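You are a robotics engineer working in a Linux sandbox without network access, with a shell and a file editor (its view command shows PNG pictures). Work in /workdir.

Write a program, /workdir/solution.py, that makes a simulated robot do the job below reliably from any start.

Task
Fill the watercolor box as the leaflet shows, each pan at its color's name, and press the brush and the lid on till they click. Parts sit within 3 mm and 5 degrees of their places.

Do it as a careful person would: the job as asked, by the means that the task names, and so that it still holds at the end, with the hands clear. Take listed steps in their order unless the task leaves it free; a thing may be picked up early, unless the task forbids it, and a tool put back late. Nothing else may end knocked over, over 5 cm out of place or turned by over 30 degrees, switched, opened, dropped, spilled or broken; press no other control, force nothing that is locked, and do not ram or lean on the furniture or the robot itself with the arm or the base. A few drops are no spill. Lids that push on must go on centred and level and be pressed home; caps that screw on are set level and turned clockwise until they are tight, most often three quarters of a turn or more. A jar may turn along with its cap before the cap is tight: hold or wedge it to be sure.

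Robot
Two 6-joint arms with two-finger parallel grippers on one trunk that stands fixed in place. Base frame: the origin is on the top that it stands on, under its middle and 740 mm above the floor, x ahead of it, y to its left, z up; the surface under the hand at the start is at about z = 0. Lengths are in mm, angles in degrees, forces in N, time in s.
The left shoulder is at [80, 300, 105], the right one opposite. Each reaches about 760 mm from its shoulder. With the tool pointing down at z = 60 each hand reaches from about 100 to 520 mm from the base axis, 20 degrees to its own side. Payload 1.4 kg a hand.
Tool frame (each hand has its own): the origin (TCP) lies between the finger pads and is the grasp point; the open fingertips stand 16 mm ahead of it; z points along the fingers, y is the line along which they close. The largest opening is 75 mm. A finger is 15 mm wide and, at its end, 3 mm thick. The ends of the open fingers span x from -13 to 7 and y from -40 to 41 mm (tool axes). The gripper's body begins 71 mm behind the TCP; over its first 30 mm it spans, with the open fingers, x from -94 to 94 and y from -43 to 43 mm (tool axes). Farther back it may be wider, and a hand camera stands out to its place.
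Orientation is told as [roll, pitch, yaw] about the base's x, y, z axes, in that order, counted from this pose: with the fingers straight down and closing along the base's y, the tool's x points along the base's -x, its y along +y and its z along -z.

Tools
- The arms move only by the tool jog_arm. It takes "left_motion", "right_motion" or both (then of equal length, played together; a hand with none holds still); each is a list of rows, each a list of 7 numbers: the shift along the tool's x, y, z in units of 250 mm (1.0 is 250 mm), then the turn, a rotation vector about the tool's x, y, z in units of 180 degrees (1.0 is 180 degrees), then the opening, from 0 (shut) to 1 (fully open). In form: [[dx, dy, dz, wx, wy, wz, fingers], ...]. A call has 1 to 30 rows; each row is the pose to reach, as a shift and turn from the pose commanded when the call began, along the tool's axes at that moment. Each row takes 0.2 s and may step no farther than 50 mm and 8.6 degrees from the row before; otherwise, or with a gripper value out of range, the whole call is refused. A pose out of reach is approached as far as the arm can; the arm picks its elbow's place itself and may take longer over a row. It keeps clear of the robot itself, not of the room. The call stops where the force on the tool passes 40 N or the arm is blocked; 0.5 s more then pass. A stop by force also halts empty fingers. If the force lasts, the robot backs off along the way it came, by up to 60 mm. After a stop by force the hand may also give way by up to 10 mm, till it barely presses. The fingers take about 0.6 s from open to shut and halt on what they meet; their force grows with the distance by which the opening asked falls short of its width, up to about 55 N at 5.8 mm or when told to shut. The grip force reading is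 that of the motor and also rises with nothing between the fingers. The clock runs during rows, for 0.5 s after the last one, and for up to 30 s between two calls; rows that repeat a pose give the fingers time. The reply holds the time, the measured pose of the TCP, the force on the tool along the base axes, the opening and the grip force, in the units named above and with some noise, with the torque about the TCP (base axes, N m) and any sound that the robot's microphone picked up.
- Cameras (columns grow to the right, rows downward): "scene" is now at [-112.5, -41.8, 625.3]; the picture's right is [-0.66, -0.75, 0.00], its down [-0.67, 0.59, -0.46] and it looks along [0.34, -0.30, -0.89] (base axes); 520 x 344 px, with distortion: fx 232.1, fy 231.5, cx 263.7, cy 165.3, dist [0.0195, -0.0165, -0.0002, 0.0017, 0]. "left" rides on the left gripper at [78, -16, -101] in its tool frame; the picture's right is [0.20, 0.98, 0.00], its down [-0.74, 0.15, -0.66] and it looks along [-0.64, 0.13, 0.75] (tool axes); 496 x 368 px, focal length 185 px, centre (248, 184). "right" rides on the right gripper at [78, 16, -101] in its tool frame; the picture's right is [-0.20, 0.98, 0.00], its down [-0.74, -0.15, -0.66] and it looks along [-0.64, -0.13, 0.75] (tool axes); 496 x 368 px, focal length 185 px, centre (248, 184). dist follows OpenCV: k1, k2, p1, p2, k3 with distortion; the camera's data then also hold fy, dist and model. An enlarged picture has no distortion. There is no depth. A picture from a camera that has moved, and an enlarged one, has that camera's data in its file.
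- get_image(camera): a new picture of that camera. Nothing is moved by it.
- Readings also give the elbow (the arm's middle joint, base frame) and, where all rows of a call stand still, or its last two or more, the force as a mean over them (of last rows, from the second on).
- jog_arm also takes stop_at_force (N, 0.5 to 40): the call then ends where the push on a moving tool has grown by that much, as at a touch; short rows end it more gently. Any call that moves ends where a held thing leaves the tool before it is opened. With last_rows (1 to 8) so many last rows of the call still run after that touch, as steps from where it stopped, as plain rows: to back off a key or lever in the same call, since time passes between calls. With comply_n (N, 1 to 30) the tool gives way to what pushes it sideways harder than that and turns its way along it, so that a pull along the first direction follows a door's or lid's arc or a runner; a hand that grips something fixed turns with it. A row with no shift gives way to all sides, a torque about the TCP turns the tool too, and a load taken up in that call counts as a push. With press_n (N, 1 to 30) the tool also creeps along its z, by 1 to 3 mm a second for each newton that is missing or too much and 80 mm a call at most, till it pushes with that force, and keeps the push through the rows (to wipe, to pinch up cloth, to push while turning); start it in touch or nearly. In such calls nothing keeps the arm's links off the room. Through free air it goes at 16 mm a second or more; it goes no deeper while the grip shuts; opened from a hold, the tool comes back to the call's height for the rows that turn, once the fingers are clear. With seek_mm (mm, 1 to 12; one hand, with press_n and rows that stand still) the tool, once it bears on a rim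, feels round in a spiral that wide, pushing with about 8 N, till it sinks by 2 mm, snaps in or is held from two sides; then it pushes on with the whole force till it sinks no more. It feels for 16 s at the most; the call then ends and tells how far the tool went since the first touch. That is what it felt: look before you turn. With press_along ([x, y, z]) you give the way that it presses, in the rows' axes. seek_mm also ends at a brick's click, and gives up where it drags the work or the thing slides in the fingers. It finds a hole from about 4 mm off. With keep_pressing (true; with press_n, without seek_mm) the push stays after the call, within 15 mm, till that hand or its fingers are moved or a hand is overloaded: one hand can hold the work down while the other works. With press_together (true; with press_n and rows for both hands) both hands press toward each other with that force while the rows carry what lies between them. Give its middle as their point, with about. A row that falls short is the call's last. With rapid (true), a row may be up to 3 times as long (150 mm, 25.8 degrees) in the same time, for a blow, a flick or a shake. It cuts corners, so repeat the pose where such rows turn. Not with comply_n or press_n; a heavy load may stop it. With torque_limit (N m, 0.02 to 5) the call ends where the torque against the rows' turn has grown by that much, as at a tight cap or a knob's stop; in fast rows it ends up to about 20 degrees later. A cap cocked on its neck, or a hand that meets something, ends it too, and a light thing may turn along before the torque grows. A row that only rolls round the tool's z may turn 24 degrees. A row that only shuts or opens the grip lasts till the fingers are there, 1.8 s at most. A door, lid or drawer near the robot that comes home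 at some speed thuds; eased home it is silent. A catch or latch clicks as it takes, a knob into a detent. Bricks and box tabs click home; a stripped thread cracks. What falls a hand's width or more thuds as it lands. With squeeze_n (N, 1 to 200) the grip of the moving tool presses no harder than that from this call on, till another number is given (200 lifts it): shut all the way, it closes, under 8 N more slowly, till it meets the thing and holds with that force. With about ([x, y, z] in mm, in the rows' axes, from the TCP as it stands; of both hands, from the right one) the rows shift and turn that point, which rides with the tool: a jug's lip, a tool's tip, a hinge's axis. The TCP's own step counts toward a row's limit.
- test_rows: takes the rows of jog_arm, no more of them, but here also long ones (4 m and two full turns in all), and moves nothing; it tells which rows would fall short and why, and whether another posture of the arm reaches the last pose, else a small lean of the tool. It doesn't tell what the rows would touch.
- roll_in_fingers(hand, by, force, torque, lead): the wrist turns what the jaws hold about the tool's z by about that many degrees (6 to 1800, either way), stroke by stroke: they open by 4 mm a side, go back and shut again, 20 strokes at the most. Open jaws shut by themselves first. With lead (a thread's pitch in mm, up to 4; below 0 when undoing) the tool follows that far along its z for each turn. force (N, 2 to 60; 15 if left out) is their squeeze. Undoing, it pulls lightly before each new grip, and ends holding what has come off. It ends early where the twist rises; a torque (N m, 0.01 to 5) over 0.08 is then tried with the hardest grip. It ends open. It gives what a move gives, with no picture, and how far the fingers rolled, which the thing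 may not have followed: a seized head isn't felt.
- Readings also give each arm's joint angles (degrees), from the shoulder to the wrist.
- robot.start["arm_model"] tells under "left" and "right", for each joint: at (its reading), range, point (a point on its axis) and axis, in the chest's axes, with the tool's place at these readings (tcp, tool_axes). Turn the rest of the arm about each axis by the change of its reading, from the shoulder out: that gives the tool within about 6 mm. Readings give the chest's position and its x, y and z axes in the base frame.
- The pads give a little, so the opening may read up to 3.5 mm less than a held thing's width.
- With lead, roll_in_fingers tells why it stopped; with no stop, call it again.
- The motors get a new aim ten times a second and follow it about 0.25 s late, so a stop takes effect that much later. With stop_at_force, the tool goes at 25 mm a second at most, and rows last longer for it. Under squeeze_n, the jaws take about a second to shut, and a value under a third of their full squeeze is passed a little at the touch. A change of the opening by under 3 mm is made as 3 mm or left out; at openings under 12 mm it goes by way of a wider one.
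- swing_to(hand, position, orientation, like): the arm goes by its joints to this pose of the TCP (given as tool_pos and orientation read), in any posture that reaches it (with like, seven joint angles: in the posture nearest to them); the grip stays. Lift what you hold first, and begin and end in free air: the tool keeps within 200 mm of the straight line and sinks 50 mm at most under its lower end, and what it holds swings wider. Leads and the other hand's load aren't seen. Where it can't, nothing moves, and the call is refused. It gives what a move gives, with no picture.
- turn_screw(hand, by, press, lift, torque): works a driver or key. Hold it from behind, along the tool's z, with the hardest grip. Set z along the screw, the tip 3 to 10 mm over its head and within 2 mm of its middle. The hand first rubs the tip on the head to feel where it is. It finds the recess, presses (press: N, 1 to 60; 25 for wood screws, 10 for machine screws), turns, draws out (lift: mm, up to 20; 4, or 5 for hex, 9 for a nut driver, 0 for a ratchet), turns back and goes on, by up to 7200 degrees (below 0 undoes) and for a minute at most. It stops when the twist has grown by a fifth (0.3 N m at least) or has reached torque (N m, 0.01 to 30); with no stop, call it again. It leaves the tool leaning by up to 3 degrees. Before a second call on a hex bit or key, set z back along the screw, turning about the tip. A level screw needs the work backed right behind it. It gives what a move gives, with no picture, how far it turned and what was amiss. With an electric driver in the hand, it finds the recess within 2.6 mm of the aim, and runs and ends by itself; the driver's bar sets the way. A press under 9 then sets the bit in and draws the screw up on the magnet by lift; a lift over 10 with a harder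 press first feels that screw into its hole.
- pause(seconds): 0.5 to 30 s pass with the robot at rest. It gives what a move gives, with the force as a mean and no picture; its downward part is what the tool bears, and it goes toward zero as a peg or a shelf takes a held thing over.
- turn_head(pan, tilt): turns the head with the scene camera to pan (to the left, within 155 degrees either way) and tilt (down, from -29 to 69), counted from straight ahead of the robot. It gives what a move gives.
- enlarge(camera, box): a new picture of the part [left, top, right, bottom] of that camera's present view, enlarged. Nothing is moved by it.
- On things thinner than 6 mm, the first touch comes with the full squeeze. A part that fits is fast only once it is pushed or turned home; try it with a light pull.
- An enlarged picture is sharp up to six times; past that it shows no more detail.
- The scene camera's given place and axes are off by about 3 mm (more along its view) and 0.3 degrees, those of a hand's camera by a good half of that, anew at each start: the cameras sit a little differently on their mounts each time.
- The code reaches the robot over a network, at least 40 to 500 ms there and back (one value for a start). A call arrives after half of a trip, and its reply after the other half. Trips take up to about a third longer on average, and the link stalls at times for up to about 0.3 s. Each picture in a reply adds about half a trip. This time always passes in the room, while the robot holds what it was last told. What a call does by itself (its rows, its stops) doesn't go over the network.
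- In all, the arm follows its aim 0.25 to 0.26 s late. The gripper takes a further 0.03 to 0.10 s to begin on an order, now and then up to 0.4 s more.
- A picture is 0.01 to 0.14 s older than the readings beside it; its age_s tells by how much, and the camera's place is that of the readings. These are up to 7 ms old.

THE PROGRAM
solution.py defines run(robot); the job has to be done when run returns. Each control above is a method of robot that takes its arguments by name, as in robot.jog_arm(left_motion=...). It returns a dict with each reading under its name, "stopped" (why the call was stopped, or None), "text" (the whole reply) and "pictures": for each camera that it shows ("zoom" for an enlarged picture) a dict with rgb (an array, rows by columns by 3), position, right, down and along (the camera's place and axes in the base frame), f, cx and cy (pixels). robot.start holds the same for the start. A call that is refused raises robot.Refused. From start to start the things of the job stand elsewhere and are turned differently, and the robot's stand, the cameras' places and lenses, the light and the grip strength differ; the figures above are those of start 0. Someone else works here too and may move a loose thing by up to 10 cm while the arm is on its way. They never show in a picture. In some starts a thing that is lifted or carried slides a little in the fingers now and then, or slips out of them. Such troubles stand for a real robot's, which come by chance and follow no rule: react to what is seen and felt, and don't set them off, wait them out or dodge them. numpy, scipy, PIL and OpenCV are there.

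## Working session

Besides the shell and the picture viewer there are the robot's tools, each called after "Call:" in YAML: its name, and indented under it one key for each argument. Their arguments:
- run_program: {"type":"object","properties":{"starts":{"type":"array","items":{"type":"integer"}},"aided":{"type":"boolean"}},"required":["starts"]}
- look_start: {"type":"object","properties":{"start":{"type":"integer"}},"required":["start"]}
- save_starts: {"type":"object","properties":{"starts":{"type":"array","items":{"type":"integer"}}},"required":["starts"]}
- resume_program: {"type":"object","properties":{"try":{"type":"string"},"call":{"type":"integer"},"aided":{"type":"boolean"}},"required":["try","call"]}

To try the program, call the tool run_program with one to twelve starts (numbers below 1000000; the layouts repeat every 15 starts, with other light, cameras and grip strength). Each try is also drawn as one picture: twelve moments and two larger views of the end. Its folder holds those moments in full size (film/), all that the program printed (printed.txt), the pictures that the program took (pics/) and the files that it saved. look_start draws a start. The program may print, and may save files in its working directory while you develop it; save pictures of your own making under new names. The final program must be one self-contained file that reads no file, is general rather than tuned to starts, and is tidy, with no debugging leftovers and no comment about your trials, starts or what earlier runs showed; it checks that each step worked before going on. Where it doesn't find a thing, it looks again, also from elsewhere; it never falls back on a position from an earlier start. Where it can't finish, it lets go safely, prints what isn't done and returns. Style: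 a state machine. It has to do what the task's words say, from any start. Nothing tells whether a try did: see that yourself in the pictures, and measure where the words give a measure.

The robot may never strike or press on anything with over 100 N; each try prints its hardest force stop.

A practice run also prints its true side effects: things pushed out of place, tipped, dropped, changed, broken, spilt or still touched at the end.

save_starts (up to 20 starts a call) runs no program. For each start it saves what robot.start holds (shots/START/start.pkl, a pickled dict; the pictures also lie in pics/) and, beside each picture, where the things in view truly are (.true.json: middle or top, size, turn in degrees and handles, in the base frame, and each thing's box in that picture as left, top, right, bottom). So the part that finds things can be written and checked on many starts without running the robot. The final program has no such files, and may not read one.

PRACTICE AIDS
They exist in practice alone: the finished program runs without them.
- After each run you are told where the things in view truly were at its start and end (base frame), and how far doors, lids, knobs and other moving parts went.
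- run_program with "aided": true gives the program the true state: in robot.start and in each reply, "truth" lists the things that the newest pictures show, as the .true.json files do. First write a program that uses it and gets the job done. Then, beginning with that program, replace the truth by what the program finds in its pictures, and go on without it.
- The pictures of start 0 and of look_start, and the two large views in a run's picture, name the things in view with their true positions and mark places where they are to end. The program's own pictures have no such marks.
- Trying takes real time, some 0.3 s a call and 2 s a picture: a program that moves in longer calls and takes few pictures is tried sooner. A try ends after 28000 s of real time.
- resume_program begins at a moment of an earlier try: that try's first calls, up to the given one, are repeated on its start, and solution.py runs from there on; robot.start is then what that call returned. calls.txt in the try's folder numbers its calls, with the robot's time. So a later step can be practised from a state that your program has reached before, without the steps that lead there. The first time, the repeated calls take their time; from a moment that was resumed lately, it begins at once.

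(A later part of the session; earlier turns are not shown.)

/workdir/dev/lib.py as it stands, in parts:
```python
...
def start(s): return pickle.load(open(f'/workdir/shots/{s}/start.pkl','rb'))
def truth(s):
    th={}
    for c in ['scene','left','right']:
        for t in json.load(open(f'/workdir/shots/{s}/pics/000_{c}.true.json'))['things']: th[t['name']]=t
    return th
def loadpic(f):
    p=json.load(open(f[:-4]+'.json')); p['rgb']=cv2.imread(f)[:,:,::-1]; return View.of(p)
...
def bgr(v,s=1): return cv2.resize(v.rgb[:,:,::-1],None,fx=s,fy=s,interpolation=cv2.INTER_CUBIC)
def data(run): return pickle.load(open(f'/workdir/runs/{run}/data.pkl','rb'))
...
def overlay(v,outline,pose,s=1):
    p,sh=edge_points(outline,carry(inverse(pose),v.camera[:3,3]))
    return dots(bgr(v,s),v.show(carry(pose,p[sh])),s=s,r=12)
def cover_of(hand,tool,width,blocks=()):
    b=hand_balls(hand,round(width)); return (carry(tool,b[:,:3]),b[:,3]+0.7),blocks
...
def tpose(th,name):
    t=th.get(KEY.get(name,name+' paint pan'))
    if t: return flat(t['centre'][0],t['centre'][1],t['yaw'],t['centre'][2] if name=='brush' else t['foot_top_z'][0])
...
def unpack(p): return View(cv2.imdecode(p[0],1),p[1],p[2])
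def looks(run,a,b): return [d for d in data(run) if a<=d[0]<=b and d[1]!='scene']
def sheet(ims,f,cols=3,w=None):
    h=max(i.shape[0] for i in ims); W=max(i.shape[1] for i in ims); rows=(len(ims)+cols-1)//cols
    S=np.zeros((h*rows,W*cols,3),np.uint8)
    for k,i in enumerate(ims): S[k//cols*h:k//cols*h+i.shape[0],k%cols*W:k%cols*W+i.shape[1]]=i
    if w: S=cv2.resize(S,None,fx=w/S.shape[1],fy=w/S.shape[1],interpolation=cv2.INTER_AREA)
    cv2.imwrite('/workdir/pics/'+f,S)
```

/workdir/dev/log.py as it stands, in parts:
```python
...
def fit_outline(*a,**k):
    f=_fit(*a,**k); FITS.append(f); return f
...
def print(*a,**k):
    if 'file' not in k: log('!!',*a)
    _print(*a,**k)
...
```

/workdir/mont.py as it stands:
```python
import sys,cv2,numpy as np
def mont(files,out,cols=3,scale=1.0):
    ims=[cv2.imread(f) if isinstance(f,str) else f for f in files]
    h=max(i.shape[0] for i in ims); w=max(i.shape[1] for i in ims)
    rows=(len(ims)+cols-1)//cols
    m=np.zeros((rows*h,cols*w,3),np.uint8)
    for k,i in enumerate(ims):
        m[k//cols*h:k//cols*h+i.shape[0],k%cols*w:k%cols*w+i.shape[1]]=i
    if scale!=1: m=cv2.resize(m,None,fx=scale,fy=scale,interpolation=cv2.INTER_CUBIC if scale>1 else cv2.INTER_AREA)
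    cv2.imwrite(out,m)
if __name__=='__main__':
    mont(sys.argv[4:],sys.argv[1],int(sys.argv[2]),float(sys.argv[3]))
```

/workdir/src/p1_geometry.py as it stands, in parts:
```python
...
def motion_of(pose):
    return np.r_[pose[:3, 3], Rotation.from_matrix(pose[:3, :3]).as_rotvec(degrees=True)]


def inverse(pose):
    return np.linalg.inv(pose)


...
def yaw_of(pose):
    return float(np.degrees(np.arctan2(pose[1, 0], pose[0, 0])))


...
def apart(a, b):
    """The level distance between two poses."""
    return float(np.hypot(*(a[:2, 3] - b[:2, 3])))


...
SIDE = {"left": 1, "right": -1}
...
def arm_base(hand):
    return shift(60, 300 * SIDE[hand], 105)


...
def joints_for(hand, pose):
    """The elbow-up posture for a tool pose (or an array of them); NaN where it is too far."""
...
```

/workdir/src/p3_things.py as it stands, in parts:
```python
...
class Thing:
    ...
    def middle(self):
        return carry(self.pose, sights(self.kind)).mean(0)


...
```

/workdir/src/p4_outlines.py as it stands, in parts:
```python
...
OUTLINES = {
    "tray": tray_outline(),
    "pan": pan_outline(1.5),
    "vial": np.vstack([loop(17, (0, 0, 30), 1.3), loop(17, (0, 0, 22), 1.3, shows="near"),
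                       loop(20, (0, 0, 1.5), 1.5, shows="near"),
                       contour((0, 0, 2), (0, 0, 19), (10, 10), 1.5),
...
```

```bash
cd /workdir/dev; cat lib.py t5.py; cat ../sub.py; ls /workdir/runs | tail -20; nproc
```

```text
import glob,sys,pickle,json,time
sys.path.insert(0,'/workdir')
from mont import mont
for f in sorted(glob.glob('/workdir/src/p*.py')): exec(compile(open(f).read(),f,'exec'))
COLOURS=WARM_ROW+COOL_ROW
np.set_printoptions(suppress=True,linewidth=200,precision=2)
def q6(hand,j):
    s=-SIDE[hand]
    return np.array([s*j[0],j[1],j[3],j[4],s*(j[5]-90),s*j[6]])
def start(s): return pickle.load(open(f'/workdir/shots/{s}/start.pkl','rb'))
def truth(s):
    th={}
    for c in ['scene','left','right']:
        for t in json.load(open(f'/workdir/shots/{s}/pics/000_{c}.true.json'))['things']: th[t['name']]=t
    return th
def loadpic(f):
    p=json.load(open(f[:-4]+'.json')); p['rgb']=cv2.imread(f)[:,:,::-1]; return View.of(p)
def dots(im,px,col=(0,255,0),s=1,r=10):
    for u in px.reshape(-1,2):
        if abs(u).max()<5000: cv2.circle(im,(int((u[0]*s-.5)*16),int((u[1]*s-.5)*16)),r,col,-1,cv2.LINE_AA,4)
    return im
def bgr(v,s=1): return cv2.resize(v.rgb[:,:,::-1],None,fx=s,fy=s,interpolation=cv2.INTER_CUBIC)
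def data(run): return pickle.load(open(f'/workdir/runs/{run}/data.pkl','rb'))
def texture(v,pose,xr,yr,s=8,g=2):
    xs=np.arange(xr[0],xr[1],1/s); ys=np.arange(yr[1],yr[0],-1/s)
    P=np.stack(list(np.meshgrid(xs,ys))+[np.zeros((len(ys),len(xs)))],-1)
    im=np.ascontiguousarray(sample(v.rgb,v.show(carry(pose,P.reshape(-1,3))).reshape(P.shape[:2]+(2,)))[:,:,::-1])
    for x in range(int(np.ceil(xr[0]/g))*g,int(xr[1]),g):
        for y in range(int(np.ceil(yr[0]/g))*g,int(yr[1]),g):
            im[int(round((yr[1]-y)*s))%len(ys),int(round((x-xr[0])*s))%len(xs)]=(0,255,0) if x%(5*g) and y%(5*g) else (255,0,255)
    return im
def overlay(v,outline,pose,s=1):
    p,sh=edge_points(outline,carry(inverse(pose),v.camera[:3,3]))
    return dots(bgr(v,s),v.show(carry(pose,p[sh])),s=s,r=12)
def cover_of(hand,tool,width,blocks=()):
    b=hand_balls(hand,round(width)); return (carry(tool,b[:,:3]),b[:,3]+0.7),blocks
def residuals(v,outline,pose,cover,layer='white',reach=0.8):
    eye=v.camera[:3,3]; p,sh=edge_points(outline,carry(inverse(pose),eye)); P=carry(pose,p)
    px=v.show(P); use=sh&~hidden(eye,P,*cover)&v.holds(px,3)
    al=v.show(carry(pose,p+outline[:,ALONG]*.1))-px; ac=np.c_[al[:,1],-al[:,0]]/np.hypot(*al.T)[:,None]
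    sc=v.focal/carry(inverse(v.camera),P)[:,2]
    o,s=edge_offsets(v,layer,px,ac,max(1.5,reach*np.median(sc))); return o/sc,s,use
def sloop(size,nominal,z,step,bright='inside',shows='all',at=(0,0)):
    o=loop(nominal,(0,0,z),step,bright,shows); o[:,:2]=o[:,:2]*np.array(size)/nominal+at; return o
def tune(make,x0,things,views,layer='white',reaches=(1.5,1,.7,.5,.5),far=330,wts=0.01,fixz=True):
    """things: list of (x,y,yaw,z,[views])"""
    n=len(x0); x=np.r_[x0,np.ravel([t[:3] for t in things])]; xi=x.copy()
    for reach in reaches:
        M=[]
        for k,t in enumerate(things):
            pose=flat(*x[n+3*k:n+3+3*k],t[3]); O=make(x[:n])
            for v,cov in (t[4] if len(t)>4 else views):
                if np.linalg.norm(v.camera[:3,3]-pose[:3,3])>far or not v.holds(v.show(pose[:3,3]),5): continue
                o,s,u=residuals(v,O,pose,cov,layer,reach); u&=s>0.15
                p,_=edge_points(O,carry(inverse(pose),v.camera[:3,3]))
                P=carry(pose,p); px=v.show(P); al=v.show(carry(pose,p+O[:,ALONG]*.1))-px; ac=np.c_[al[:,1],-al[:,0]]/np.hypot(*al.T)[:,None]
                sc=v.focal/carry(inverse(v.camera),P)[:,2]
                M.append((k,v,u,(px+ac*(o*sc)[:,None])[u],ac[u]))
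        def f(y):
            O=make(y[:n]); out=[]
            for k,v,u,m,ac in M:
                pose=flat(*y[n+3*k:n+3+3*k],things[k][3]); p,_=edge_points(O[u],carry(inverse(pose),v.camera[:3,3]))
                out.append(((v.show(carry(pose,p))-m)*ac).sum(1))
            return np.concatenate(out+[(y-xi)*wts])
        r=least_squares(f,x,loss='soft_l1',f_scale=.3,max_nfev=12); x=r.x
    print(len(M),len(r.fun),np.median(abs(r.fun)).round(2),x[:n]); print((x-xi)[n:].reshape(-1,3).round(1).tolist())
    return x
def replay(s,run='007',quiet=False):
    S=start(s); D=data(f'{run}_start{s}')
    class R: start=S
    arm=Arm(R,'right'); th=truth(s); T=flat(*th['watercolor tray']['centre'][:2],th['watercolor tray']['yaw'])
    d=[d for d in D if d[0] in COLOURS][1]; arm.width=d[5]; arm.find_fingertips(View(*d[1][1]))
    def views(d,i):
        arm.joints=d[3]; vs=[View(*x) for x in i]
        for v in vs: v.camera=arm.pose@arm.mount
        return vs
    for d in D:
        if d[0]=='tray':
            v=views(d,[d[1]]); g=v[0].camera@inverse(d[1][2])@d[4]
            f=fit_outline(v,OUTLINES['tray'],g,(20,20,10,3,3,5),4,cover_of('right',arm.pose,75)); arm.learn(f.pose,T,(1,1,.6,.2,.2,.25))
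        if d[0] in COLOURS and apart(d[6],d[7])<3:
            v=views(d,d[1])[1:]; O=OUTLINES['pan']
            pl=grid(np.arange(-6,6.1,1),np.arange(-6,6.1,1),(-2,0,2))+(*d[6][:2,3],yaw_of(d[6])); g=flat(*pl[outline_contrast(v[0],O[::2],pl,2).argmax()])
            f=fit_outline(v,O,g,(5,5,3,1.5,1.5,3),1,cover_of('right',arm.pose,d[5]))
            if not quiet: print(d[0][:4],'%.2f'%f.share,motion_of(inverse(d[6])@f.pose),f.spread)
            arm.learn(f.pose,d[6],(1,1,1,2,2,.6))
    return {d[0]:(views(d,d[1]),cover_of('right',arm.pose,d[5]),d[6]) for d in D if d[0] not in('tray','survey')}
def tune6(make,x0,obs,layer,reaches=(3,2,1.2,.8,.6,.5),wts=0.01):
    """obs: list of (view,pose,cover,spread6); free pose for each picture"""
    n=len(x0); x=np.r_[x0,np.zeros(6*len(obs))]; xi=x.copy(); W=np.r_[np.zeros(n)+wts,np.concatenate([0.5/np.array(o[3],float) for o in obs])]
    for reach in reaches:
        M=[]; O=make(x[:n])
        for k,(v,p0,cov,_) in enumerate(obs):
            pose=p0@nudge(x[n+6*k:n+6+6*k]); o,s,u=residuals(v,O,pose,cov,layer,reach); u&=s>0.15
            p,_=edge_points(O,carry(inverse(pose),v.camera[:3,3]))
            P=carry(pose,p); px=v.show(P); al=v.show(carry(pose,p+O[:,ALONG]*.1))-px; ac=np.c_[al[:,1],-al[:,0]]/np.hypot(*al.T)[:,None]
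            sc=v.focal/carry(inverse(v.camera),P)[:,2]
            M.append((k,v,u,(px+ac*(o*sc)[:,None])[u],ac[u]))
        def f(y):
            O=make(y[:n]); out=[]
            for k,v,u,m,ac in M:
                pose=obs[k][1]@nudge(y[n+6*k:n+6+6*k]); p,_=edge_points(O[u],carry(inverse(pose),v.camera[:3,3]))
                out.append(((v.show(carry(pose,p))-m)*ac).sum(1))
            return np.concatenate(out+[(y-xi)*W])
        r=least_squares(f,x,loss='soft_l1',f_scale=.4,max_nfev=8); x=r.x
    print(len(M),len(r.fun),np.median(abs(r.fun)).round(2),x[:n]); print(x[n:].reshape(-1,6).round(1))
    return x[:n],[o[1]@nudge(m) for o,m in zip(obs,x[n:].reshape(-1,6))]
KEY={'vial':'amber vial','cup':'steel water cup','dish':'square mixing dish','brush':'travel brush','lid':'clear lid','tray':'watercolor tray'}
def tpose(th,name):
    t=th.get(KEY.get(name,name+' paint pan'))
    if t: return flat(t['centre'][0],t['centre'][1],t['yaw'],t['centre'][2] if name=='brush' else t['foot_top_z'][0])
def fake_arms(s,joints=None):
    class R: start=start(s%15)
    arms={h:Arm(R,h) for h in SIDE}
    for h in joints or (): arms[h].joints=joints[h]
    return arms
def surveys(run):
    s=int(run.split('start')[1]); S=[d for d in data(run) if d[0]=='survey']
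    return [(View(*d[1]),list(fake_arms(s,d[2]).values())) for d in S],S[-1][3],S[0][4]
def unpack(p): return View(cv2.imdecode(p[0],1),p[1],p[2])
def looks(run,a,b): return [d for d in data(run) if a<=d[0]<=b and d[1]!='scene']
def sheet(ims,f,cols=3,w=None):
    h=max(i.shape[0] for i in ims); W=max(i.shape[1] for i in ims); rows=(len(ims)+cols-1)//cols
    S=np.zeros((h*rows,W*cols,3),np.uint8)
    for k,i in enumerate(ims): S[k//cols*h:k//cols*h+i.shape[0],k%cols*W:k%cols*W+i.shape[1]]=i
    if w: S=cv2.resize(S,None,fx=w/S.shape[1],fy=w/S.shape[1],interpolation=cv2.INTER_AREA)
    cv2.imwrite('/workdir/pics/'+f,S)
from feas import *
def bench_of(s):
    parts,tray,L,arms=layout(s)
    class R: start=start(s)
    B=Bench(R); B.leaflet.pose=L; B.put(B.tray,tray)
    for p,q in zip(B.parts,parts): B.put(p,levelled(q.pose,17 if p.kind=='brush' else 0))
    for a in B.arms: a.joints=PARKED.copy()
    return B
if __name__=='__main__':
  for s in (1,2,4,6,7,10):
    B=bench_of(s); lid=B.parts[-1]
    for p in B.parts[:-1]: p.done=True
    B.put(B.tray,B.tray.pose); t0=time.time()
    p=plan_to_draw_in(B,None)
    print(s,'tray',B.tray.pose[:2,3],round(yaw_of(B.tray.pose)),p and (p.arm.hand,round(p.cost,1),p.spot[:2,3],round(180-tilt_of(p.grip.tool))),'%.0fs'%(time.time()-t0))
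    if p: B.put(B.tray,p.spot)
    for k in range(7):
        t0=time.time(); t=plan_to_pull(B,lid) or plan_to_swing(B,lid)
        if not t: print('   none','%.0fs'%(time.time()-t0)); break
        print('   lid',lid.pose[:2,3],'way',t.way,f'{t.arm.hand} c{t.cost:.1f} at {carry(inverse(lid.pose)@t.tool,(0,0,16))} lean {180-tilt_of(t.tool):.0f} q {t.arm.posture_for(t.tool).round()}','%.0fs'%(time.time()-t0))
        t.rows(); c=shift(*t.tool[:2,3])
        B.put(lid,shift(*t.way*.9)@c@turn(Z,-12*(t.push[2]==0))@inverse(c)@lid.pose)
        c={}
        for a in B.arms:
            room=B.room(a,lid); c[a.hand]=best_plan(a,'lid',grip_costs(room,'lid',lid.pose,12,1),grip_costs(room,'lid',B.tray.pose@lid.seat,4,.3))
        if min(p.cost for p in c.values())<np.inf: print('   ok',lid.pose[:2,3],{h:(round(p.cost,1),round(180-tilt_of(p.grip.tool))) for h,p in c.items()}); break
import glob
def sub(a,b,n=1):
    fs=[f for f in glob.glob('/workdir/src/p*.py') if a in open(f).read()]
    assert len(fs)==1 or (fs and n==0),(fs,a)
    for f in fs:
        s=open(f).read(); assert n==0 or s.count(a)==n,(s.count(a),a); open(f,'w').write(s.replace(a,b))
019_start1
019_start11
019_start12
019_start13
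019_start14
019_start2
019_start3
019_start5
019_start7
019_start8
019_start9
020_start3
020_start8
021_start3
022_start0
022_start1
022_start11
022_start2
022_start4
022_start7
2
```

```bash
cd /workdir/runs/022_start7; grep -n "" log.txt | sed -n 1,90p | cut -c1-210
```

```text
1:   0     0 SURVEY  
2:   9     0   leaflet (548,185,-1.3|1)
3:   9     0   search tray:3 oran:3 pink:4 yell:1 red:3 purp:4 teal:2 brow:2 blue:2 gree:2 blac:3 vial:2 dish:3 cup:1 brus:0 lid:3
4:  10     0   tips left 0.97/1.00/1 [ 2.3 -0.3 -1.6]
5:  11    29   go left True [  1. -40.  90.  84.   1.   1.]
6:  12    29   tips right 0.94/1.00/1 [ 0.7 -0.2  1.9]
7:  13    32   go right True [  1. -40.  90.  84.   0.   1.]
8:  22    32   leaflet (548,185,-1.2|1)
9:  22    32   search tray:3 oran:3 pink:4 yell:1 red:3 purp:4 teal:2 brow:2 blue:2 gree:2 blac:3 vial:2 dish:3 cup:1 brus:0 lid:3
10:  22    32 CHOOSE  
11:  22    32 PREPARE orange 
12:  22    32   plan right cost 7.0 w 24 lean 20 tip [0.  0.  9.2] spot None
13:  23    57   go right True [21. 26. 77. 48.  0. -0.]
14:  24    57   tray 0.69/0.90/6 [-0.1 -0.2  0.   0.  -0.  -0. ]
15:  25    61   go right True [ 29.  44.  48.  75.   2. -60.]
16:  26    61   tray 0.79/0.80/6 [-0.1  0.9  0.2 -0.  -0.  -0. ]
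17:  27    67   go right True [13. 43. 49. 76. -2. 63.]
18:  28    67   tray 0.77/0.84/6 [-0.5  0.8  0.2  0.1 -0.  -0.1]
19:  28    67 PREPARE orange right
20:  28    67   plan right cost 4.6 w 24 lean 20 tip [0.  0.  9.2] spot None
21:  28    67 REACH orange right
22:  30    74   go right True [ 31.  -7. 125.  62. -19. -79.]
23:  31    74   see True 1.00/1.00/2 (237,-152,0.0|23) (237,-151,0.2|24) true [234.0, -151.0, 7.0] yaw -157.0 tilt 0 z [0.0, 14.0]
24:  31    74 GRASP orange right
25:  35    80   load True 0.90/0.76/1 [-0.1  0.2  0.5  0.4  0.3 -0.4] w 22.9
26:  36    83 CARRY orange right
27:  37    86   go right True [ 10.  61.  24.  84. -13. -41.]
28:  38    86   tray 0.32/0.82/6 None
29:  38    86 !! orange: the tray does not show
30:  38    86 RECOVER orange right
31:  38    86 REROUTE orange right
32:  48    89   search tray:3
33:  48    89 CARRY orange right
34:  48    89   go right False [ 10.  nan  nan  nan -13. -41.]
35:  48    89 !! orange: there is no free way to carry it
36:  48    89 RECOVER orange right
37:  48    89 REROUTE orange right
38:  48    89 CARRY orange right
39:  48    89   go right False [ 10.  nan  nan  nan -13. -41.]
40:  48    89 !! orange: there is no free way to carry it
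41:  48    89 RECOVER orange right
42:  48    89 REROUTE orange right
43:  48    89 CARRY orange right
44:  48    89   go right False [ 10.  nan  nan  nan -13. -41.]
45:  48    89 !! orange: there is no free way to carry it
46:  48    89 RECOVER orange right
47:  48    89 REROUTE orange right
48:  48    89 CARRY orange right
49:  48    89   go right False [ 10.  nan  nan  nan -13. -41.]
50:  48    89 !! orange: there is no free way to carry it
51:  48    89 RECOVER orange right
52:  48    89 REROUTE orange right
53:  48    89 CARRY orange right
54:  48    89   go right False [ 10.  nan  nan  nan -13. -41.]
55:  48    89 !! orange: there is no free way to carry it
56:  48    89 RECOVER orange right
57:  48    89 REROUTE orange right
58:  48    89 CARRY orange right
59:  48    89   go right False [ 10.  nan  nan  nan -13. -41.]
60:  48    89 !! orange: there is no free way to carry it
61:  48    89 RECOVER orange right
62:  48    89 REROUTE orange right
63:  48    89 CARRY orange right
64:  48    89   go right False [ 10.  nan  nan  nan -13. -41.]
65:  48    89 !! orange: there is no free way to carry it
66:  48    89 RECOVER orange right
67:  48    89 REROUTE orange right
68:  48    89 CARRY orange right
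69:  48    89   go right False [ 10.  nan  nan  nan -13. -41.]
70:  48    89 !! orange: there is no free way to carry it
71:  48    89 RECOVER orange right
72:  48    89 REROUTE orange right
73:  48    89 CARRY orange right
74:  48    89   go right False [ 10.  nan  nan  nan -13. -41.]
75:  48    89 !! orange: there is no free way to carry it
76:  48    89 RECOVER orange right
77:  48    89 REROUTE orange right
78:  48    89 CARRY orange right
79:  48    89   go right False [ 10.  nan  nan  nan -13. -41.]
80:  48    89 !! orange: there is no free way to carry it
81:  48    89 RECOVER orange right
82:  48    89 REROUTE orange right
83:  48    89 CARRY orange right
84:  48    89   go right False [ 10.  nan  nan  nan -13. -41.]
85:  48    89 !! orange: there is no free way to carry it
86:  48    89 RECOVER orange right
87:  48    89 REROUTE orange right
88:  48    89 CARRY orange right
89:  48    89   go right False [ 10.  nan  nan  nan -13. -41.]
90:  48    89 !! orange: there is no free way to carry it
```

```bash
cd /workdir/runs/022_start7; ls; ls pics | head -5; head -c 1500 calls.txt; cat printed.txt | head -30 | cut -c1-200
```

```text
calls.txt
data.pkl
film
film.png
log.txt
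pics
printed.txt
solution.py
000_left.json
000_left.png
000_right.json
000_right.png
000_scene.json
1 0.3 s enlarge
2 0.8 s enlarge
3 1.4 s enlarge
4 1.9 s enlarge
5 2.5 s enlarge
6 3.1 s enlarge
7 3.8 s enlarge
8 4.3 s enlarge
9 4.8 s enlarge
10 23.4 s enlarge
11 28.8 s jog_arm
12 29.2 s enlarge
13 32.3 s jog_arm
14 32.7 s enlarge
15 33.2 s enlarge
16 33.8 s enlarge
17 34.4 s enlarge
18 35.0 s enlarge
19 35.5 s enlarge
20 36.1 s enlarge
21 36.7 s enlarge
22 37.2 s enlarge
23 56.9 s jog_arm
24 57.3 s get_image
25 60.8 s jog_arm
26 61.2 s get_image
27 66.8 s jog_arm
28 67.2 s get_image
29 72.8 s jog_arm
30 74.2 s jog_arm
31 74.6 s enlarge
32 77.3 s jog_arm
33 78.5 s jog_arm
34 80.4 s jog_arm
35 80.8 s enlarge
36 82.8 s jog_arm
37 86.4 s jog_arm
38 86.8 s get_image
39 88.9 s jog_arm
40 89.3 s enlarge
41 89.8 s enlarge
42 90.4 s enlarge
43 91.0 s enlarge
44 91.6 s enlarge
45 92.1 s enlarge
46 92.7 s enlarge
47 93.3 s enlarge
48 93.9 s enlarge
orange: the tray does not show
orange: there is no free way to carry it
orange: there is no free way to carry it
orange: there is no free way to carry it
orange: there is no free way to carry it
orange: there is no free way to carry it
orange: there is no free way to carry it
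orange: there is no free way to carry it
orange: there is no free way to carry it
orange: there is no free way to carry it
orange: there is no free way to carry it
orange: there is no free way to carry it
orange: there is no free way to carry it
orange: there is no free way to carry it
orange: there is no free way to carry it
orange: there is no free way to carry it
orange: there is no free way to carry it
numpy/linalg/_linalg.py:2431: RuntimeWarning: invalid value encountered in det
  r = _umath_linalg.det(a, signature=signature)
Traceback (most recent call last):
  File "solution.py", line 2196, in run
    job.run()
    ~~~~~~~^^
  File "solution.py", line 1795, in run
    self.finish()
    ~~~~~~~~~~~^^
  File "solution.py", line 2149, in f
    b=before(s,*a,**k) if before else None; r=old(s,*a,**k)
                                              ~~~^^^^^^^^^^
  File "solution.py", line 2034, in finish
```

```bash
cd /workdir/dev; cat > /workdir/solution.py <<'E'
def run(robot):
    print(robot.start['text'][:1500])
    print(robot.start.get('arm_model'))
    r=robot.pause(seconds=0.5)
    print(r['text'][:1200])
E
python3 - <<'E'
from lib import *
S=start(7); print(S['arm_model']['right'])
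E
```

```text
{'at': [0.32, 24.8, 0.0, 72.74, 82.47, 89.94, 0.35], 'range': [[-148.0, 173.0], [-88.0, 118.0], [0.0, 0.0], [2.0, 175.0], [-88.0, 88.0], [2.0, 178.0], [-118.0, 118.0]], 'point': [[60.0, -300.0, -40.9], [80.0, -299.9, 0.0], [80.0, -299.9, 0.0], [190.7, -299.3, 239.7], [441.5, -297.9, 267.0], [481.0, -297.7, 193.0], [441.5, -297.9, 157.7]], 'axis': [[0.0, 0.0, 1.0], [-0.0055, 1.0, 0.0], [0.0, 0.0, 0.0], [-0.0055, 1.0, 0.0], [-0.0055, 1.0, 0.0], [-1.0, -0.0055, 0.0003], [-0.0003, 0.0011, -1.0]], 'slides': [False, False, False, False, False, False, False], 'tcp': [397.4, -297.7, 26.7], 'tool_axes': [[-1.0, 0.0006, 0.0004], [0.0006, 1.0, 0.0011], [-0.0003, 0.0011, -1.0]]}
```

Call:
resume_program:
  try: "022_start7"
  call: 37
  aided: true

```text
start 7: the program ran to its end; ended at 88 s after 1 calls; force stops 0; side effects: wc orange is still touched; picture: runs/023_start7/film.png
truly, at the start (base frame, mm): watercolor tray middle [523.0, -121.0, 14.0], turned 143.0 degrees; yellow paint pan middle [376.0, 64.0, 7.0], turned 63.0 degrees; orange paint pan middle [234.0, -151.0, 7.0], turned -157.0 degrees; red paint pan middle [167.0, 48.0, 7.0], turned -19.0 degrees; pink paint pan middle [103.0, -20.0, 7.0], turned -11.0 degrees; purple paint pan middle [179.0, -262.0, 7.0], turned -75.0 degrees; blue paint pan middle [347.0, 121.0, 7.0], turned 167.0 degrees; teal paint pan middle [219.0, 57.0, 7.0], turned -28.0 degrees; green paint pan middle [313.0, 46.0, 7.0], turned -6.0 degrees; brown paint pan middle [341.0, -29.0, 7.0], turned 95.0 degrees; black paint pan middle [208.0, -20.0, 7.0], turned -34.0 degrees; amber vial middle [273.0, -14.0, 15.0], turned -178.0 degrees; steel water cup middle [464.0, 87.0, 14.0], turned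 91.0 degrees; square mixing dish middle [267.0, 239.0, 9.0], turned -10.0 degrees; travel brush middle [576.0, 102.0, 17.0], turned -30.0 degrees; clear lid middle [776.0, 21.0, 30.0], turned 86.0 degrees
truly, at the end (base frame, mm): watercolor tray middle [523.0, -121.0, 14.0], turned 143.0 degrees; yellow paint pan middle [376.0, 64.0, 7.0], turned 63.0 degrees; orange paint pan middle [555.0, -197.0, 49.0], turned 144.0 degrees; red paint pan middle [167.0, 48.0, 7.0], turned -19.0 degrees; pink paint pan middle [103.0, -20.0, 7.0], turned -11.0 degrees; purple paint pan middle [179.0, -262.0, 7.0], turned -75.0 degrees; blue paint pan middle [347.0, 121.0, 7.0], turned 167.0 degrees; teal paint pan middle [219.0, 57.0, 7.0], turned -28.0 degrees; green paint pan middle [313.0, 46.0, 7.0], turned -6.0 degrees; brown paint pan middle [341.0, -29.0, 7.0], turned 95.0 degrees; black paint pan middle [208.0, -20.0, 7.0], turned -34.0 degrees; amber vial middle [273.0, -14.0, 15.0], turned -178.0 degrees; steel water cup middle [464.0, 87.0, 14.0], turned 91.0 degrees; square mixing dish middle [267.0, 239.0, 9.0], turned -10.0 degrees; travel brush middle [576.0, 102.0, 17.0], turned -30.0 degrees; clear lid middle [776.0, 21.0, 30.0], turned 86.0 degrees
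right_torque: [0.01, 0.0, -0.03]
right_width: 22.9
right_grip_force: 36.3
right_joint angles: [10.3, 61.2, 0.0, 24.6, 83.5, 77.1, -41.0]
right_elbow: [307.0, -255.1, 232.2]
right joints allow a turn about the tool's z of: [10.0, -70.0]
chest position: [0.1, -0.1, 104.9]
chest axes: [[1.0, 0.0, 0.0], [0.0, 1.0, 0.0], [0.0, 0.0, 1.0]]
head pan, tilt: [10.2, 53.1]
{'left': {'at': [-15.5, 3.4, 0.0, 99.38, 77.26, 90.09, -15.27], 'range': [[-148.0, 173.0], [-88.0, 118.0], [0.0, 0.0], [2.0, 175.0], [-88.0, 88.0], [2.0, 178.0], [-118.0, 118.0]], 'point': [[60.0, 300.0, -40.9], [79.3, 305.3, 0.0], [79.3, 305.3, 0.0], [94.4, 309.5, 263.6], [337.4, 376.9, 267.9], [375.4, 387.5, 193.9], [337.3, 377.0, 158.6]], 'axis': [[0.0, 0.0, -1.0], [-0.2673, 0.9636, 0.0], [0.0, 0.0, 0.0], [-0.2673, 0.9636, 0.0], [-0.2673, 0.9636, 0.0], [0.9636, 0.2673, -0.0008], [0.0011, -0.0012, 1.0]], 'slides': [False, False, False, False, False, False, False], 'tcp': [293.1, 376.9, 27.6], 'tool_axes': [[-1.0, -0.004, 0.0011], [-0.004, 1.0, 0.0012], [-0.0011, 0.0012, -1.0]]}, 'right': {'at': [0.32, 24.8, 0.0, 72.74, 82.47, 89.94, 0.35], 'range': [[-148.0, 173.0], [-88.0, 118.0], [0.0, 0.0], [2.0, 175.0], [-88.0, 88.0], [2.0, 178.0], [-118.0, 118.0]], 'point': [[60.0, -300.0, -40.9], [80.0, -299.9, 0.0], [80.0, -299.9, 0.0], [190.7, -299.3, 239.7], [441.5, -297.9, 267.0], [481.0, -297.7, 193.0], [441.5, -297.9, 157.7]], 'axis': [[0.0, 0.0, 1.0], [-0.0055, 1.0, 0.0], [0.0, 0.0, 0.0], [-0.0055, 1.0, 0.0], [-0.0055, 1.0, 0.0], [-1.0, -0.0055, 0.0003], [-0.0003, 0.0011, -1.0]], 'slides': [False, False, False, False, False, False, False], 'tcp': [397.4, -297.7, 26.7], 'tool_axes': [[-1.0, 0.0006, 0.0004], [0.0006, 1.0, 0.0011], [-0.0003, 0.0011, -1.0]]}}
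t: 87.8
left_tool_pos: [201.8, 300.3, 312.6]
left_orientation: [0.1, -45.7, 0.0]
left_ft_force: [0.7, 0.3, 0.4]
left_mean force: [-0.14, 0.29, 0.2]
left_torque: [0.03, 0.0, -0.02]
left_width: 75.0
left_grip_force: 0.2
left_joint angles: [-0.1, -39.7, 0.0, 89.6, 84.3, 89.9, -0.1]
left_elbow: [-88.0, 300.1, 307.8]
right_tool_pos: [556.6, -200.8, 66.4]
right_orientation: [2.1, -17.0, 52.2]
right_ft_force: [5.8, 1.5, 0.3]
right_mean force: [6.36, 0.79, 0.34]
right_torque: [0.02, 0.06, 0.01]
right_width: 22.9
right_grip_force: 36.9
right_joint angles: [10.3, 61.2, 0.0, 24.4, 83.0, 77.1, -41.0]
right_elbow: [307.0, -255.1, 232.2]
chest position: [0.1, -0.1, 104.9]
chest axes: [[1.0, 0.0, 0.0], [0.0, 1.0, 0.0], [0.0, 0.0, 1.0]]
head pan, tilt: [10.2, 53.1]
```

```bash
cd /workdir/dev; python3 - <<'E'
from lib import *
L=looks('022_start7',35,38)
ims=[]
for d in L:
    v=unpack(d[2]); T=d[6]['tray']
    print(d[0],d[1],v.camera[:3,3],d[3][:3,3],T[:3,3])
    ims.append(overlay(v,OUTLINES['tray'],T,1.5)); 
ims.append(bgr(v,1.5))
sheet(ims[1:],'a.png',2)
E
ls /workdir/runs/022_start7/pics | sed -n 1,200p | grep -E "^03[5-9]"; cat /workdir/runs/022_start7/pics/038*.json
```

```text
35 right [ 267.5  -262.21   89.58] [ 239.07 -157.8    23.68] [ 523. -121.    0.]
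38 right [ 483.65 -277.06  136.54] [ 556.99 -199.25   68.56] [ 523. -121.    0.]
037_zoom.json
037_zoom.pngcat: '/workdir/runs/022_start7/pics/038*.json': No such file or directory
```

View /workdir/pics/a.png

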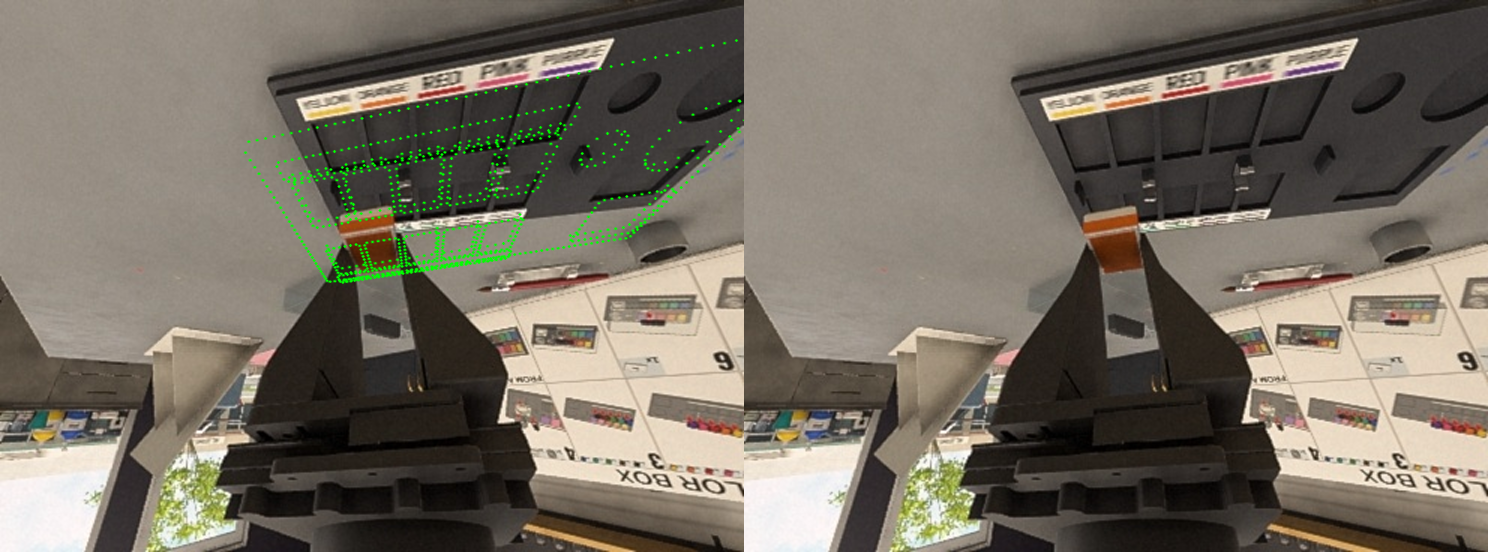

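```bash
cd /workdir/runs/022_start7; ls pics | tr '\n' ' '; echo; for f in $(ls pics/*_right.json | tail -2); do echo $f; cat $f; echo; done; ls ../023_start7 ../023_start7/pics
```

```text
000_left.json 000_left.png 000_right.json 000_right.png 000_scene.json 000_scene.png 001_zoom.json 001_zoom.png 002_zoom.json 002_zoom.png 003_zoom.json 003_zoom.png 004_zoom.json 004_zoom.png 005_zoom.json 005_zoom.png 006_zoom.json 006_zoom.png 007_zoom.json 007_zoom.png 008_zoom.json 008_zoom.png 009_zoom.json 009_zoom.png 010_zoom.json 010_zoom.png 014_zoom.json 014_zoom.png 016_zoom.json 016_zoom.png 017_zoom.json 017_zoom.png 018_zoom.json 018_zoom.png 020_zoom.json 020_zoom.png 021_zoom.json 021_zoom.png 022_zoom.json 022_zoom.png 023_zoom.json 023_zoom.png 024_zoom.json 024_zoom.png 025_zoom.json 025_zoom.png 028_right.json 028_right.png 030_right.json 030_right.png 033_right.json 033_right.png 037_zoom.json 037_zoom.png 042_zoom.json 042_zoom.png 046_right.json 046_right.png 048_zoom.json 048_zoom.png 049_zoom.json 049_zoom.png 050_zoom.json 050_zoom.png 051_zoom.json 051_zoom.png 052_zoom.json 052_zoom.png 054_zoom.json 054_zoom.png 055_zoom.json 055_zoom.png 056_zoom.json 056_zoom.png 057_zoom.json 057_zoom.png 
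pics/033_right.json
{"position": [460.0, -90.2, 208.3], "right": [0.8609, 0.4616, 0.2139], "down": [0.219, -0.7158, 0.663], "along": [0.4593, -0.524, -0.7173], "f": 184.6, "cx": 248.0, "cy": 184.0, "age_s": 0.111}
pics/046_right.json
{"position": [482.4, -275.9, 140.8], "right": [-0.6608, 0.7443, 0.0968], "down": [0.4616, 0.3013, 0.8343], "along": [0.5918, 0.596, -0.5426], "f": 184.6, "cx": 248.0, "cy": 184.0, "age_s": 0.097}
../023_start7:
calls.txt
film
film.png
printed.txt
solution.pyls: cannot access '../023_start7/pics': No such file or directory
```

```bash
cd /workdir/dev; python3 - <<'E'
from lib import *
L=looks('022_start7',38,38); d=L[0]
v=unpack(d[2]); T=d[6]['tray']
raw=loadpic('/workdir/runs/022_start7/pics/046_right.png')
print('model-raw',motion_of(inverse(raw.camera)@v.camera))
# manual PnP from corners
P=np.array([(-116.7,64.35,13.8),(28.6,64.35,13.8),(28.6,52,13.8),(-116.7,52,13.8),(53,35,13.8),(96,-30,13.8),(28.6,-52,13.8)],float)
px=np.array([(1040-744,97),(1358-744,39),(1346-744,68),(1048-744,121),(1378-744,92),(1360-744,174),(1270-744,209)])/1.5
K=np.array([[v.focal,0,v.middle[0]],[0,v.focal,v.middle[1]],[0,0,1]])
g=inverse(v.camera)@T
ok,r,t=cv2.solvePnP(P,px,K,None,cv2.Rodrigues(g[:3,:3])[0],g[:3,3].copy().reshape(3,1),True)
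M=np.eye(4); M[:3,:3]=cv2.Rodrigues(r)[0]; M[:3,3]=t.ravel()
f=fit_outline(v,OUTLINES['tray'],v.camera@M,(20,20,10,3,3,5),4,cover_of('right',d[3],23))
print(f.share,motion_of(inverse(T)@f.pose))
cam=T@inverse(f.pose)@v.camera
print('true cam',cam[:3,3],'rel',motion_of(inverse(v.camera)@cam))
tool=cam@inverse(v.camera)@d[3]
print('true tool',tool[:3,3],motion_of(inverse(d[3])@tool), joints_for('right',tool),joints_for('right',d[3]))
print('pan by picture',(tool@d[5])[:3,3],'truth',d[6]['orange'][:3,3])
E
```

```text
model-raw [-2.1  -3.33  2.36 -2.52  1.06 -2.21]
0.6774553571428571 [ 16.51  15.54 -25.31   4.3   -4.34   0.85]
true cam [ 487.04 -276.49  156.83] rel [-0.42 19.03 -7.84 -5.   -2.22 -2.85]
true tool [ 568.23 -198.91   98.15] [-16.09  -8.7  -25.83   4.49  -4.17  -0.7 ] [ 10.24  50.13  39.04  71.07 -13.15 -42.11] [ 10.31  54.72  36.5   75.29 -13.63 -42.8 ]
pan by picture [ 573.58 -194.08   74.82] truth [ 574. -193.   71.]
```

```bash
cd /workdir/dev; cat > /workdir/solution.py <<'E'
def run(robot):
    def show(r):
        print(r.get('t'), r.get('right_joint angles'), r.get('right_tool_pos'), [(t['centre'],t['tilt']) for t in r.get('truth',[]) if 'orange' in t['name']], [p['position'] for p in r['pictures'].values()])
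    show(robot.start)
    for i in range(4):
        show(robot.get_image(camera='right'))
    show(robot.pause(seconds=1))
    show(robot.get_image(camera='right'))
E
python3 - <<'E'
from lib import *
for d in data('022_start7'):
    if d[1]=='scene': print(d[0],[t['centre'] for n,t in d[4].items() if 'orange' in n], d[3])
E
```

```text
9 [[234.0, -151.0, 7.0]] {'left': array([15.47,  3.39, 99.38, 77.31, -0.12, 15.27]), 'right': array([ 0.3 , 24.73, 72.79, 82.48, -0.1 ,  0.3 ])}
22 [[234.0, -151.0, 7.0]] {'left': array([  0.75, -39.72,  89.76,  84.36,   0.54,   0.53]), 'right': array([  0.93, -39.92,  89.8 ,  83.92,   0.5 ,   0.57])}
48 [[567.0, -194.0, 70.0]] {'left': array([  0.75, -39.72,  89.76,  84.36,   0.54,   0.53]), 'right': array([ 10.36,    nan,    nan,    nan, -12.88, -40.89])}
```

Call:
resume_program:
  try: "022_start7"
  call: 37
  aided: true

```text
start 7: the program ran to its end; ended at 92 s after 6 calls; force stops 0; side effects: wc orange is still touched; picture: runs/024_start7/film.png
truly, at the start (base frame, mm): watercolor tray middle [523.0, -121.0, 14.0], turned 143.0 degrees; yellow paint pan middle [376.0, 64.0, 7.0], turned 63.0 degrees; orange paint pan middle [234.0, -151.0, 7.0], turned -157.0 degrees; red paint pan middle [167.0, 48.0, 7.0], turned -19.0 degrees; pink paint pan middle [103.0, -20.0, 7.0], turned -11.0 degrees; purple paint pan middle [179.0, -262.0, 7.0], turned -75.0 degrees; blue paint pan middle [347.0, 121.0, 7.0], turned 167.0 degrees; teal paint pan middle [219.0, 57.0, 7.0], turned -28.0 degrees; green paint pan middle [313.0, 46.0, 7.0], turned -6.0 degrees; brown paint pan middle [341.0, -29.0, 7.0], turned 95.0 degrees; black paint pan middle [208.0, -20.0, 7.0], turned -34.0 degrees;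 amber vial middle [273.0, -14.0, 15.0], turned -178.0 degrees; steel water cup middle [464.0, 87.0, 14.0], turned 91.0 degrees; square mixing dish middle [267.0, 239.0, 9.0], turned -10.0 degrees; travel brush middle [576.0, 102.0, 17.0], turned -30.0 degrees; clear lid middle [776.0, 21.0, 30.0], turned 86.0 degrees
truly, at the end (base frame, mm): watercolor tray middle [523.0, -121.0, 14.0], turned 143.0 degrees; yellow paint pan middle [376.0, 64.0, 7.0], turned 63.0 degrees; orange paint pan middle [554.0, -197.0, 49.0], turned 144.0 degrees; red paint pan middle [167.0, 48.0, 7.0], turned -19.0 degrees; pink paint pan middle [103.0, -20.0, 7.0], turned -11.0 degrees; purple paint pan middle [179.0, -262.0, 7.0], turned -75.0 degrees; blue paint pan middle [347.0, 121.0, 7.0], turned 167.0 degrees; teal paint pan middle [219.0, 57.0, 7.0], turned -28.0 degrees; green paint pan middle [313.0, 46.0, 7.0], turned -6.0 degrees; brown paint pan middle [341.0, -29.0, 7.0], turned 95.0 degrees; black paint pan middle [208.0, -20.0, 7.0], turned -34.0 degrees; amber vial middle [273.0, -14.0, 15.0], turned -178.0 degrees; steel water cup middle [464.0, 87.0, 14.0], turned 91.0 degrees; square mixing dish middle [267.0, 239.0, 9.0], turned -10.0 degrees; travel brush middle [576.0, 102.0, 17.0], turned -30.0 degrees; clear lid middle [776.0, 21.0, 30.0], turned 86.0 degrees
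86.4 [10.3, 61.2, 0.0, 24.6, 83.5, 77.1, -41.0] [553.7, -201.1, 65.6] [([572.0, -194.0, 76.0], 3)] []
None None None [([574.0, -193.0, 79.0], 5)] [array([ 482.6, -275.9,  140.9])]
None None None [([565.0, -195.0, 63.0], 2)] [array([ 483.6, -275.7,  140.4])]
None None None [([555.0, -197.0, 49.0], 1)] [array([ 483. , -275.8,  139.6])]
None None None [([555.0, -197.0, 49.0], 1)] [array([ 483.1, -275.8,  139.6])]
90.8 [10.3, 61.2, 0.0, 24.7, 83.0, 77.1, -41.0] [556.0, -200.9, 65.1] [([555.0, -197.0, 49.0], 1)] []
None None None [([554.0, -197.0, 49.0], 1)] [array([ 483. , -275.8,  139.6])]
```

```bash
cd /workdir/runs; for s in 4 11; do echo == $s; grep -n -B6 -A14 -m1 -E "tray 0\.[0-9]+/[0-9.]+/[0-9]+ (None|\[ *-?[0-9][0-9]\.)|!!" 022_start$s/log.txt | cut -c1-190; done; cd ../dev; python3 - <<'E'
from lib import *
for s in (0,1,2,4,7,11):
    last=None
    for d in data(f'022_start{s}'):
        if d[1]!='scene':
            T=d[6]['tray']
            if last is not None and apart(T,last)>4: print(s,'tray moved at',d[0],last[:2,3],T[:2,3],yaw_of(last),yaw_of(T))
            last=T
for s in range(15):
    T=tpose(truth(s),'tray'); print(s,T[:2,3],round(yaw_of(T)),[round(apart(T,arm_base(h))) for h in SIDE])
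E
```

```text
== 4
22-  29    70   go right True [ 50.   6. 112.  51.  -6. -17.]
23-  30    70   see True 1.00/1.00/2 (257,-68,0.0|162) (255,-66,-0.1|162) true [255.0, -67.0, 7.0] yaw -18.0 tilt 0 z [0.0, 14.0]
24-  30    70 GRASP orange right
25-  34    76   load True 1.00/0.78/1 [-0.   0.5  1.5  0.1 -0.1 -0.2] w 23.0
26-  35    78 CARRY orange right
27-  36    80   go right True [ 38.  44.  54.  74. -10. -51.]
28:  37    80   tray 0.58/0.82/6 [25.  40.5 -0.3 -0.   0.  -0.8]
29-  38    80   load True 0.89/0.73/1 [-0.1  0.5  1.7  0.3 -0.1 -0.1] w 23.0
30-  38    80   offset [-24.3 -44.9  42.9   0.4  -0.4   0.7] F [-5.5 -5.3 -2.7] [-53.6 -45.6  42.8]
31-  38    80 !! orange: the right arm does not reach there
32-  38    80 RECOVER orange right
33-  38    80 REROUTE orange right
34-  39    83 CARRY orange right
35-  40    86   go right True [ 38.   6. 112.  55. -10. -49.]
36-  41    86   load True 0.92/0.81/1 [-0.   0.5  1.6  0.2 -0.1 -0.1] w 23.0
37-  41    86   offset [-1.1 -3.5 37.6  0.1  0.3  0.6] F [ 3.   2.8 -0.4] [-188.1 -144.    28.8]
38-  42    88 SET_DOWN orange right
39-  46    93   see True 1.00/1.00/2 (300,-120,0.0|0) (301,-120,-0.0|-0) true [301.0, -120.0, 7.0] yaw 0.0 tilt 0 z [0.0, 14.0]
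40-  46    93 CHOOSE orange right
41-  46    93 PREPARE orange right
42-  46    93   plan right cost 4.1 w 24 lean 20 tip [0.  0.  9.2] spot None
== 11
22-  29    54   go right True [ 77.   6. 112.  63.  -1.  42.]
23-  30    54   see True 1.00/1.00/2 (83,-42,0.0|38) (83,-42,-0.1|38) true [82.0, -42.0, 7.0] yaw 38.0 tilt 0 z [0.0, 14.0]
24-  30    54 GRASP orange right
25-  34    58   load True 0.99/0.91/1 [-0.6 -0.1  1.5 -0.1  0.2  0.1] w 35.0
26-  35    60 CARRY orange right
27-  36    63   go right True [ 30.  -1. 118.  64.  -1. -61.]
28:  37    63   tray 0.31/0.47/6 None
29-  37    63 !! orange: the tray does not show
30-  37    63 RECOVER orange right
31-  37    63 REROUTE orange right
32-  39    68   go right True [  1. -40.  90.  84.   1.   1.]
33-  48    68   search tray:2
34-  48    68 CARRY orange right
35-  49    76   go right True [ 61.  11. 107.  63.  -1.  64.]
36-  50    76   load True 0.97/0.89/1 [-0.6 -0.1  1.5 -0.1  0.1  0.1] w 35.0
37-  50    76   offset [ 1.  -1.5 41.7 -0.  -0.3 -0.1] F [ 0.1 -1.   1.2] [-272.9 -115.    32.8]
38-  51    77 SET_DOWN orange right
39-  55    81   see True 1.00/1.00/2 (160,-20,0.0|0) (160,-19,0.2|-0) true [160.0, -19.0, 7.0] yaw 0.0 tilt 0 z [0.0, 14.0]
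40-  55    81 CHOOSE orange right
41-  55    81 PREPARE orange right
42-  55    81   plan right cost 1.4 w 24 lean 0 tip [0.  0.  7.3] spot None
1 tray moved at 468 [533. 147.] [259.   6.] -14.999999999999998 -17.000000000000004
4 tray moved at 30 [503. -43.] [556.  -1.] 3.0000000000000004 2.0
11 tray moved at 30 [ 256. -292.] [ 262. -362.] -86.0 -87.0
11 tray moved at 505 [ 261. -365.] [299. -72.] -87.0 0.0
11 tray moved at 510 [299. -72.] [245. -60.] 0.0 0.0
0 [ 293. -309.] -90 [652, 233]
1 [533. 147.] -15 [497, 651]
2 [ 485. -132.] -109 [606, 457]
3 [ 239. -251.] -84 [579, 186]
4 [503. -43.] 3 [560, 512]
5 [211.  64.] -158 [280, 394]
6 [ 508. -145.] 74 [631, 474]
7 [ 523. -121.] 143 [626, 496]
8 [ 284. -302.] -91 [642, 224]
9 [ 210. -241.] -88 [561, 161]
10 [457. -87.] -108 [554, 451]
11 [ 256. -292.] -86 [624, 196]
12 [ 274. -252.] -93 [592, 219]
13 [ 223. -343.] 99 [663, 169]
14 [ 276. -325.] -97 [661, 217]
```

```bash
cd /workdir/dev; python3 - <<'E'
from lib import *
for s in (0,1,4,11):
    out=[]; last=-5; prev=None
    for d in data(f'022_start{s}'):
        if d[1]!='scene' and d[5] is not None:
            n=[k for k in d[6] if k!='tray']
            if not n or d[6][n[0]] is None: continue
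            P=d[3]@d[5]; e=(P-d[6][n[0]])[:3,3]
            if P[2,3]>38 and d[0]-last>1: out.append('%s q3=%.0f %s'%(n[0][:3],joints_for(d[1],d[3])[2],e.round()))
            last=d[0]
    print(s,'; '.join(out))
E
```

```text
0 ora q3=105 [-0. -2.  0.]; pin q3=106 [ 0. -1.  0.]; yel q3=117 [-1. -2. -1.]; red q3=115 [-0. -1. -0.]; pur q3=115 [-1. -1.  0.]; tea q3=119 [ 0. -2. -0.]; bro q3=121 [ 0. -2.  0.]; blu q3=129 [-0. -3. -1.]; gre q3=127 [-0. -2. -0.]; bla q3=127 [-1. -3. -1.]; via q3=94 [-1. -3.  1.]; dis q3=123 [ 1. -2.  1.]; cup q3=112 [-0. -1.  0.]; bru q3=123 [-0. -2.  0.]; lid q3=111 [-1. -1. -1.]
1 ora q3=73 [-6.  3.  1.]; pin q3=75 [-6.  1.  0.]; yel q3=67 [-7.  1. -1.]; red q3=107 [-6.  1. -0.]; pur q3=58 [-6.  1. -0.]; tea q3=76 [-7.  3.  0.]; bro q3=48 [-6.  2. -0.]; blu q3=67 [-6.  2. -0.]; gre q3=60 [-6.  0. -0.]; bla q3=56 [-6.  0. -0.]; via q3=44 [-7.  1. -0.]; via q3=52 [-8.  1.  2.]; dis q3=36 [-5.  1.  7.]; cup q3=54 [-4.  2.  4.]; bru q3=59 [-5.  2. -1.]; lid q3=98 [-5. -0.  3.]
4 ora q3=50 [ 1. -0. -1.]; ora q3=40 [-0.  2.  1.]; ora q3=120 [-0.  1.  0.]; ora q3=22 [1. 1. 0.]; pin q3=22 [ 3. -0.  2.]; yel q3=42 [2. 1. 0.]; red q3=106 [ 2.  1. -0.]; red q3=49 [ 0.  2. -0.]; pur q3=50 [2. 1. 0.]; tea q3=43 [-1. -0.  1.]; tea q3=40 [ 1.  1. -0.]; tea q3=41 [0. 1. 1.]; bro q3=nan [3. 0. 0.]; blu q3=34 [ 1.  2. -0.]; gre q3=38 [0. 1. 0.]; bla q3=30 [2. 1. 1.]; via q3=37 [-1.  3. -4.]; via q3=42 [1. 0. 2.]; bru q3=49 [ 1.  2. -1.]; bru q3=53 [ 1.  2. -1.]; bru q3=54 [2. 1. 0.]; bru q3=54 [ 1.  1. -1.]
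11 ora q3=119 [ 0.  1. -0.]; ora q3=106 [ 1. -0.  1.]; ora q3=115 [0. 1. 0.]; pin q3=114 [1. 2. 0.]; yel q3=125 [-0.  1. -1.]; red q3=128 [3. 0. 0.]; red q3=122 [ 0.  1. -1.]; pur q3=118 [ 1.  1. -0.]; tea q3=127 [ 1.  0. -1.]; bro q3=126 [ 1.  1. -1.]; blu q3=135 [ 0.  0. -1.]; gre q3=132 [-0.  1. -1.]; bla q3=134 [ 1.  0. -0.]; via q3=116 [-1.  1. -1.]; dis q3=122 [0. 1. 1.]; cup q3=113 [1. 3. 0.]; bru q3=127 [-0.  1.  0.]; lid q3=114 [-0. -0. -0.]; lid q3=113 [-1.  2. -0.]; lid q3=82 [ 6. -1. 18.]; lid q3=89 [ 1. -1. -1.]
```

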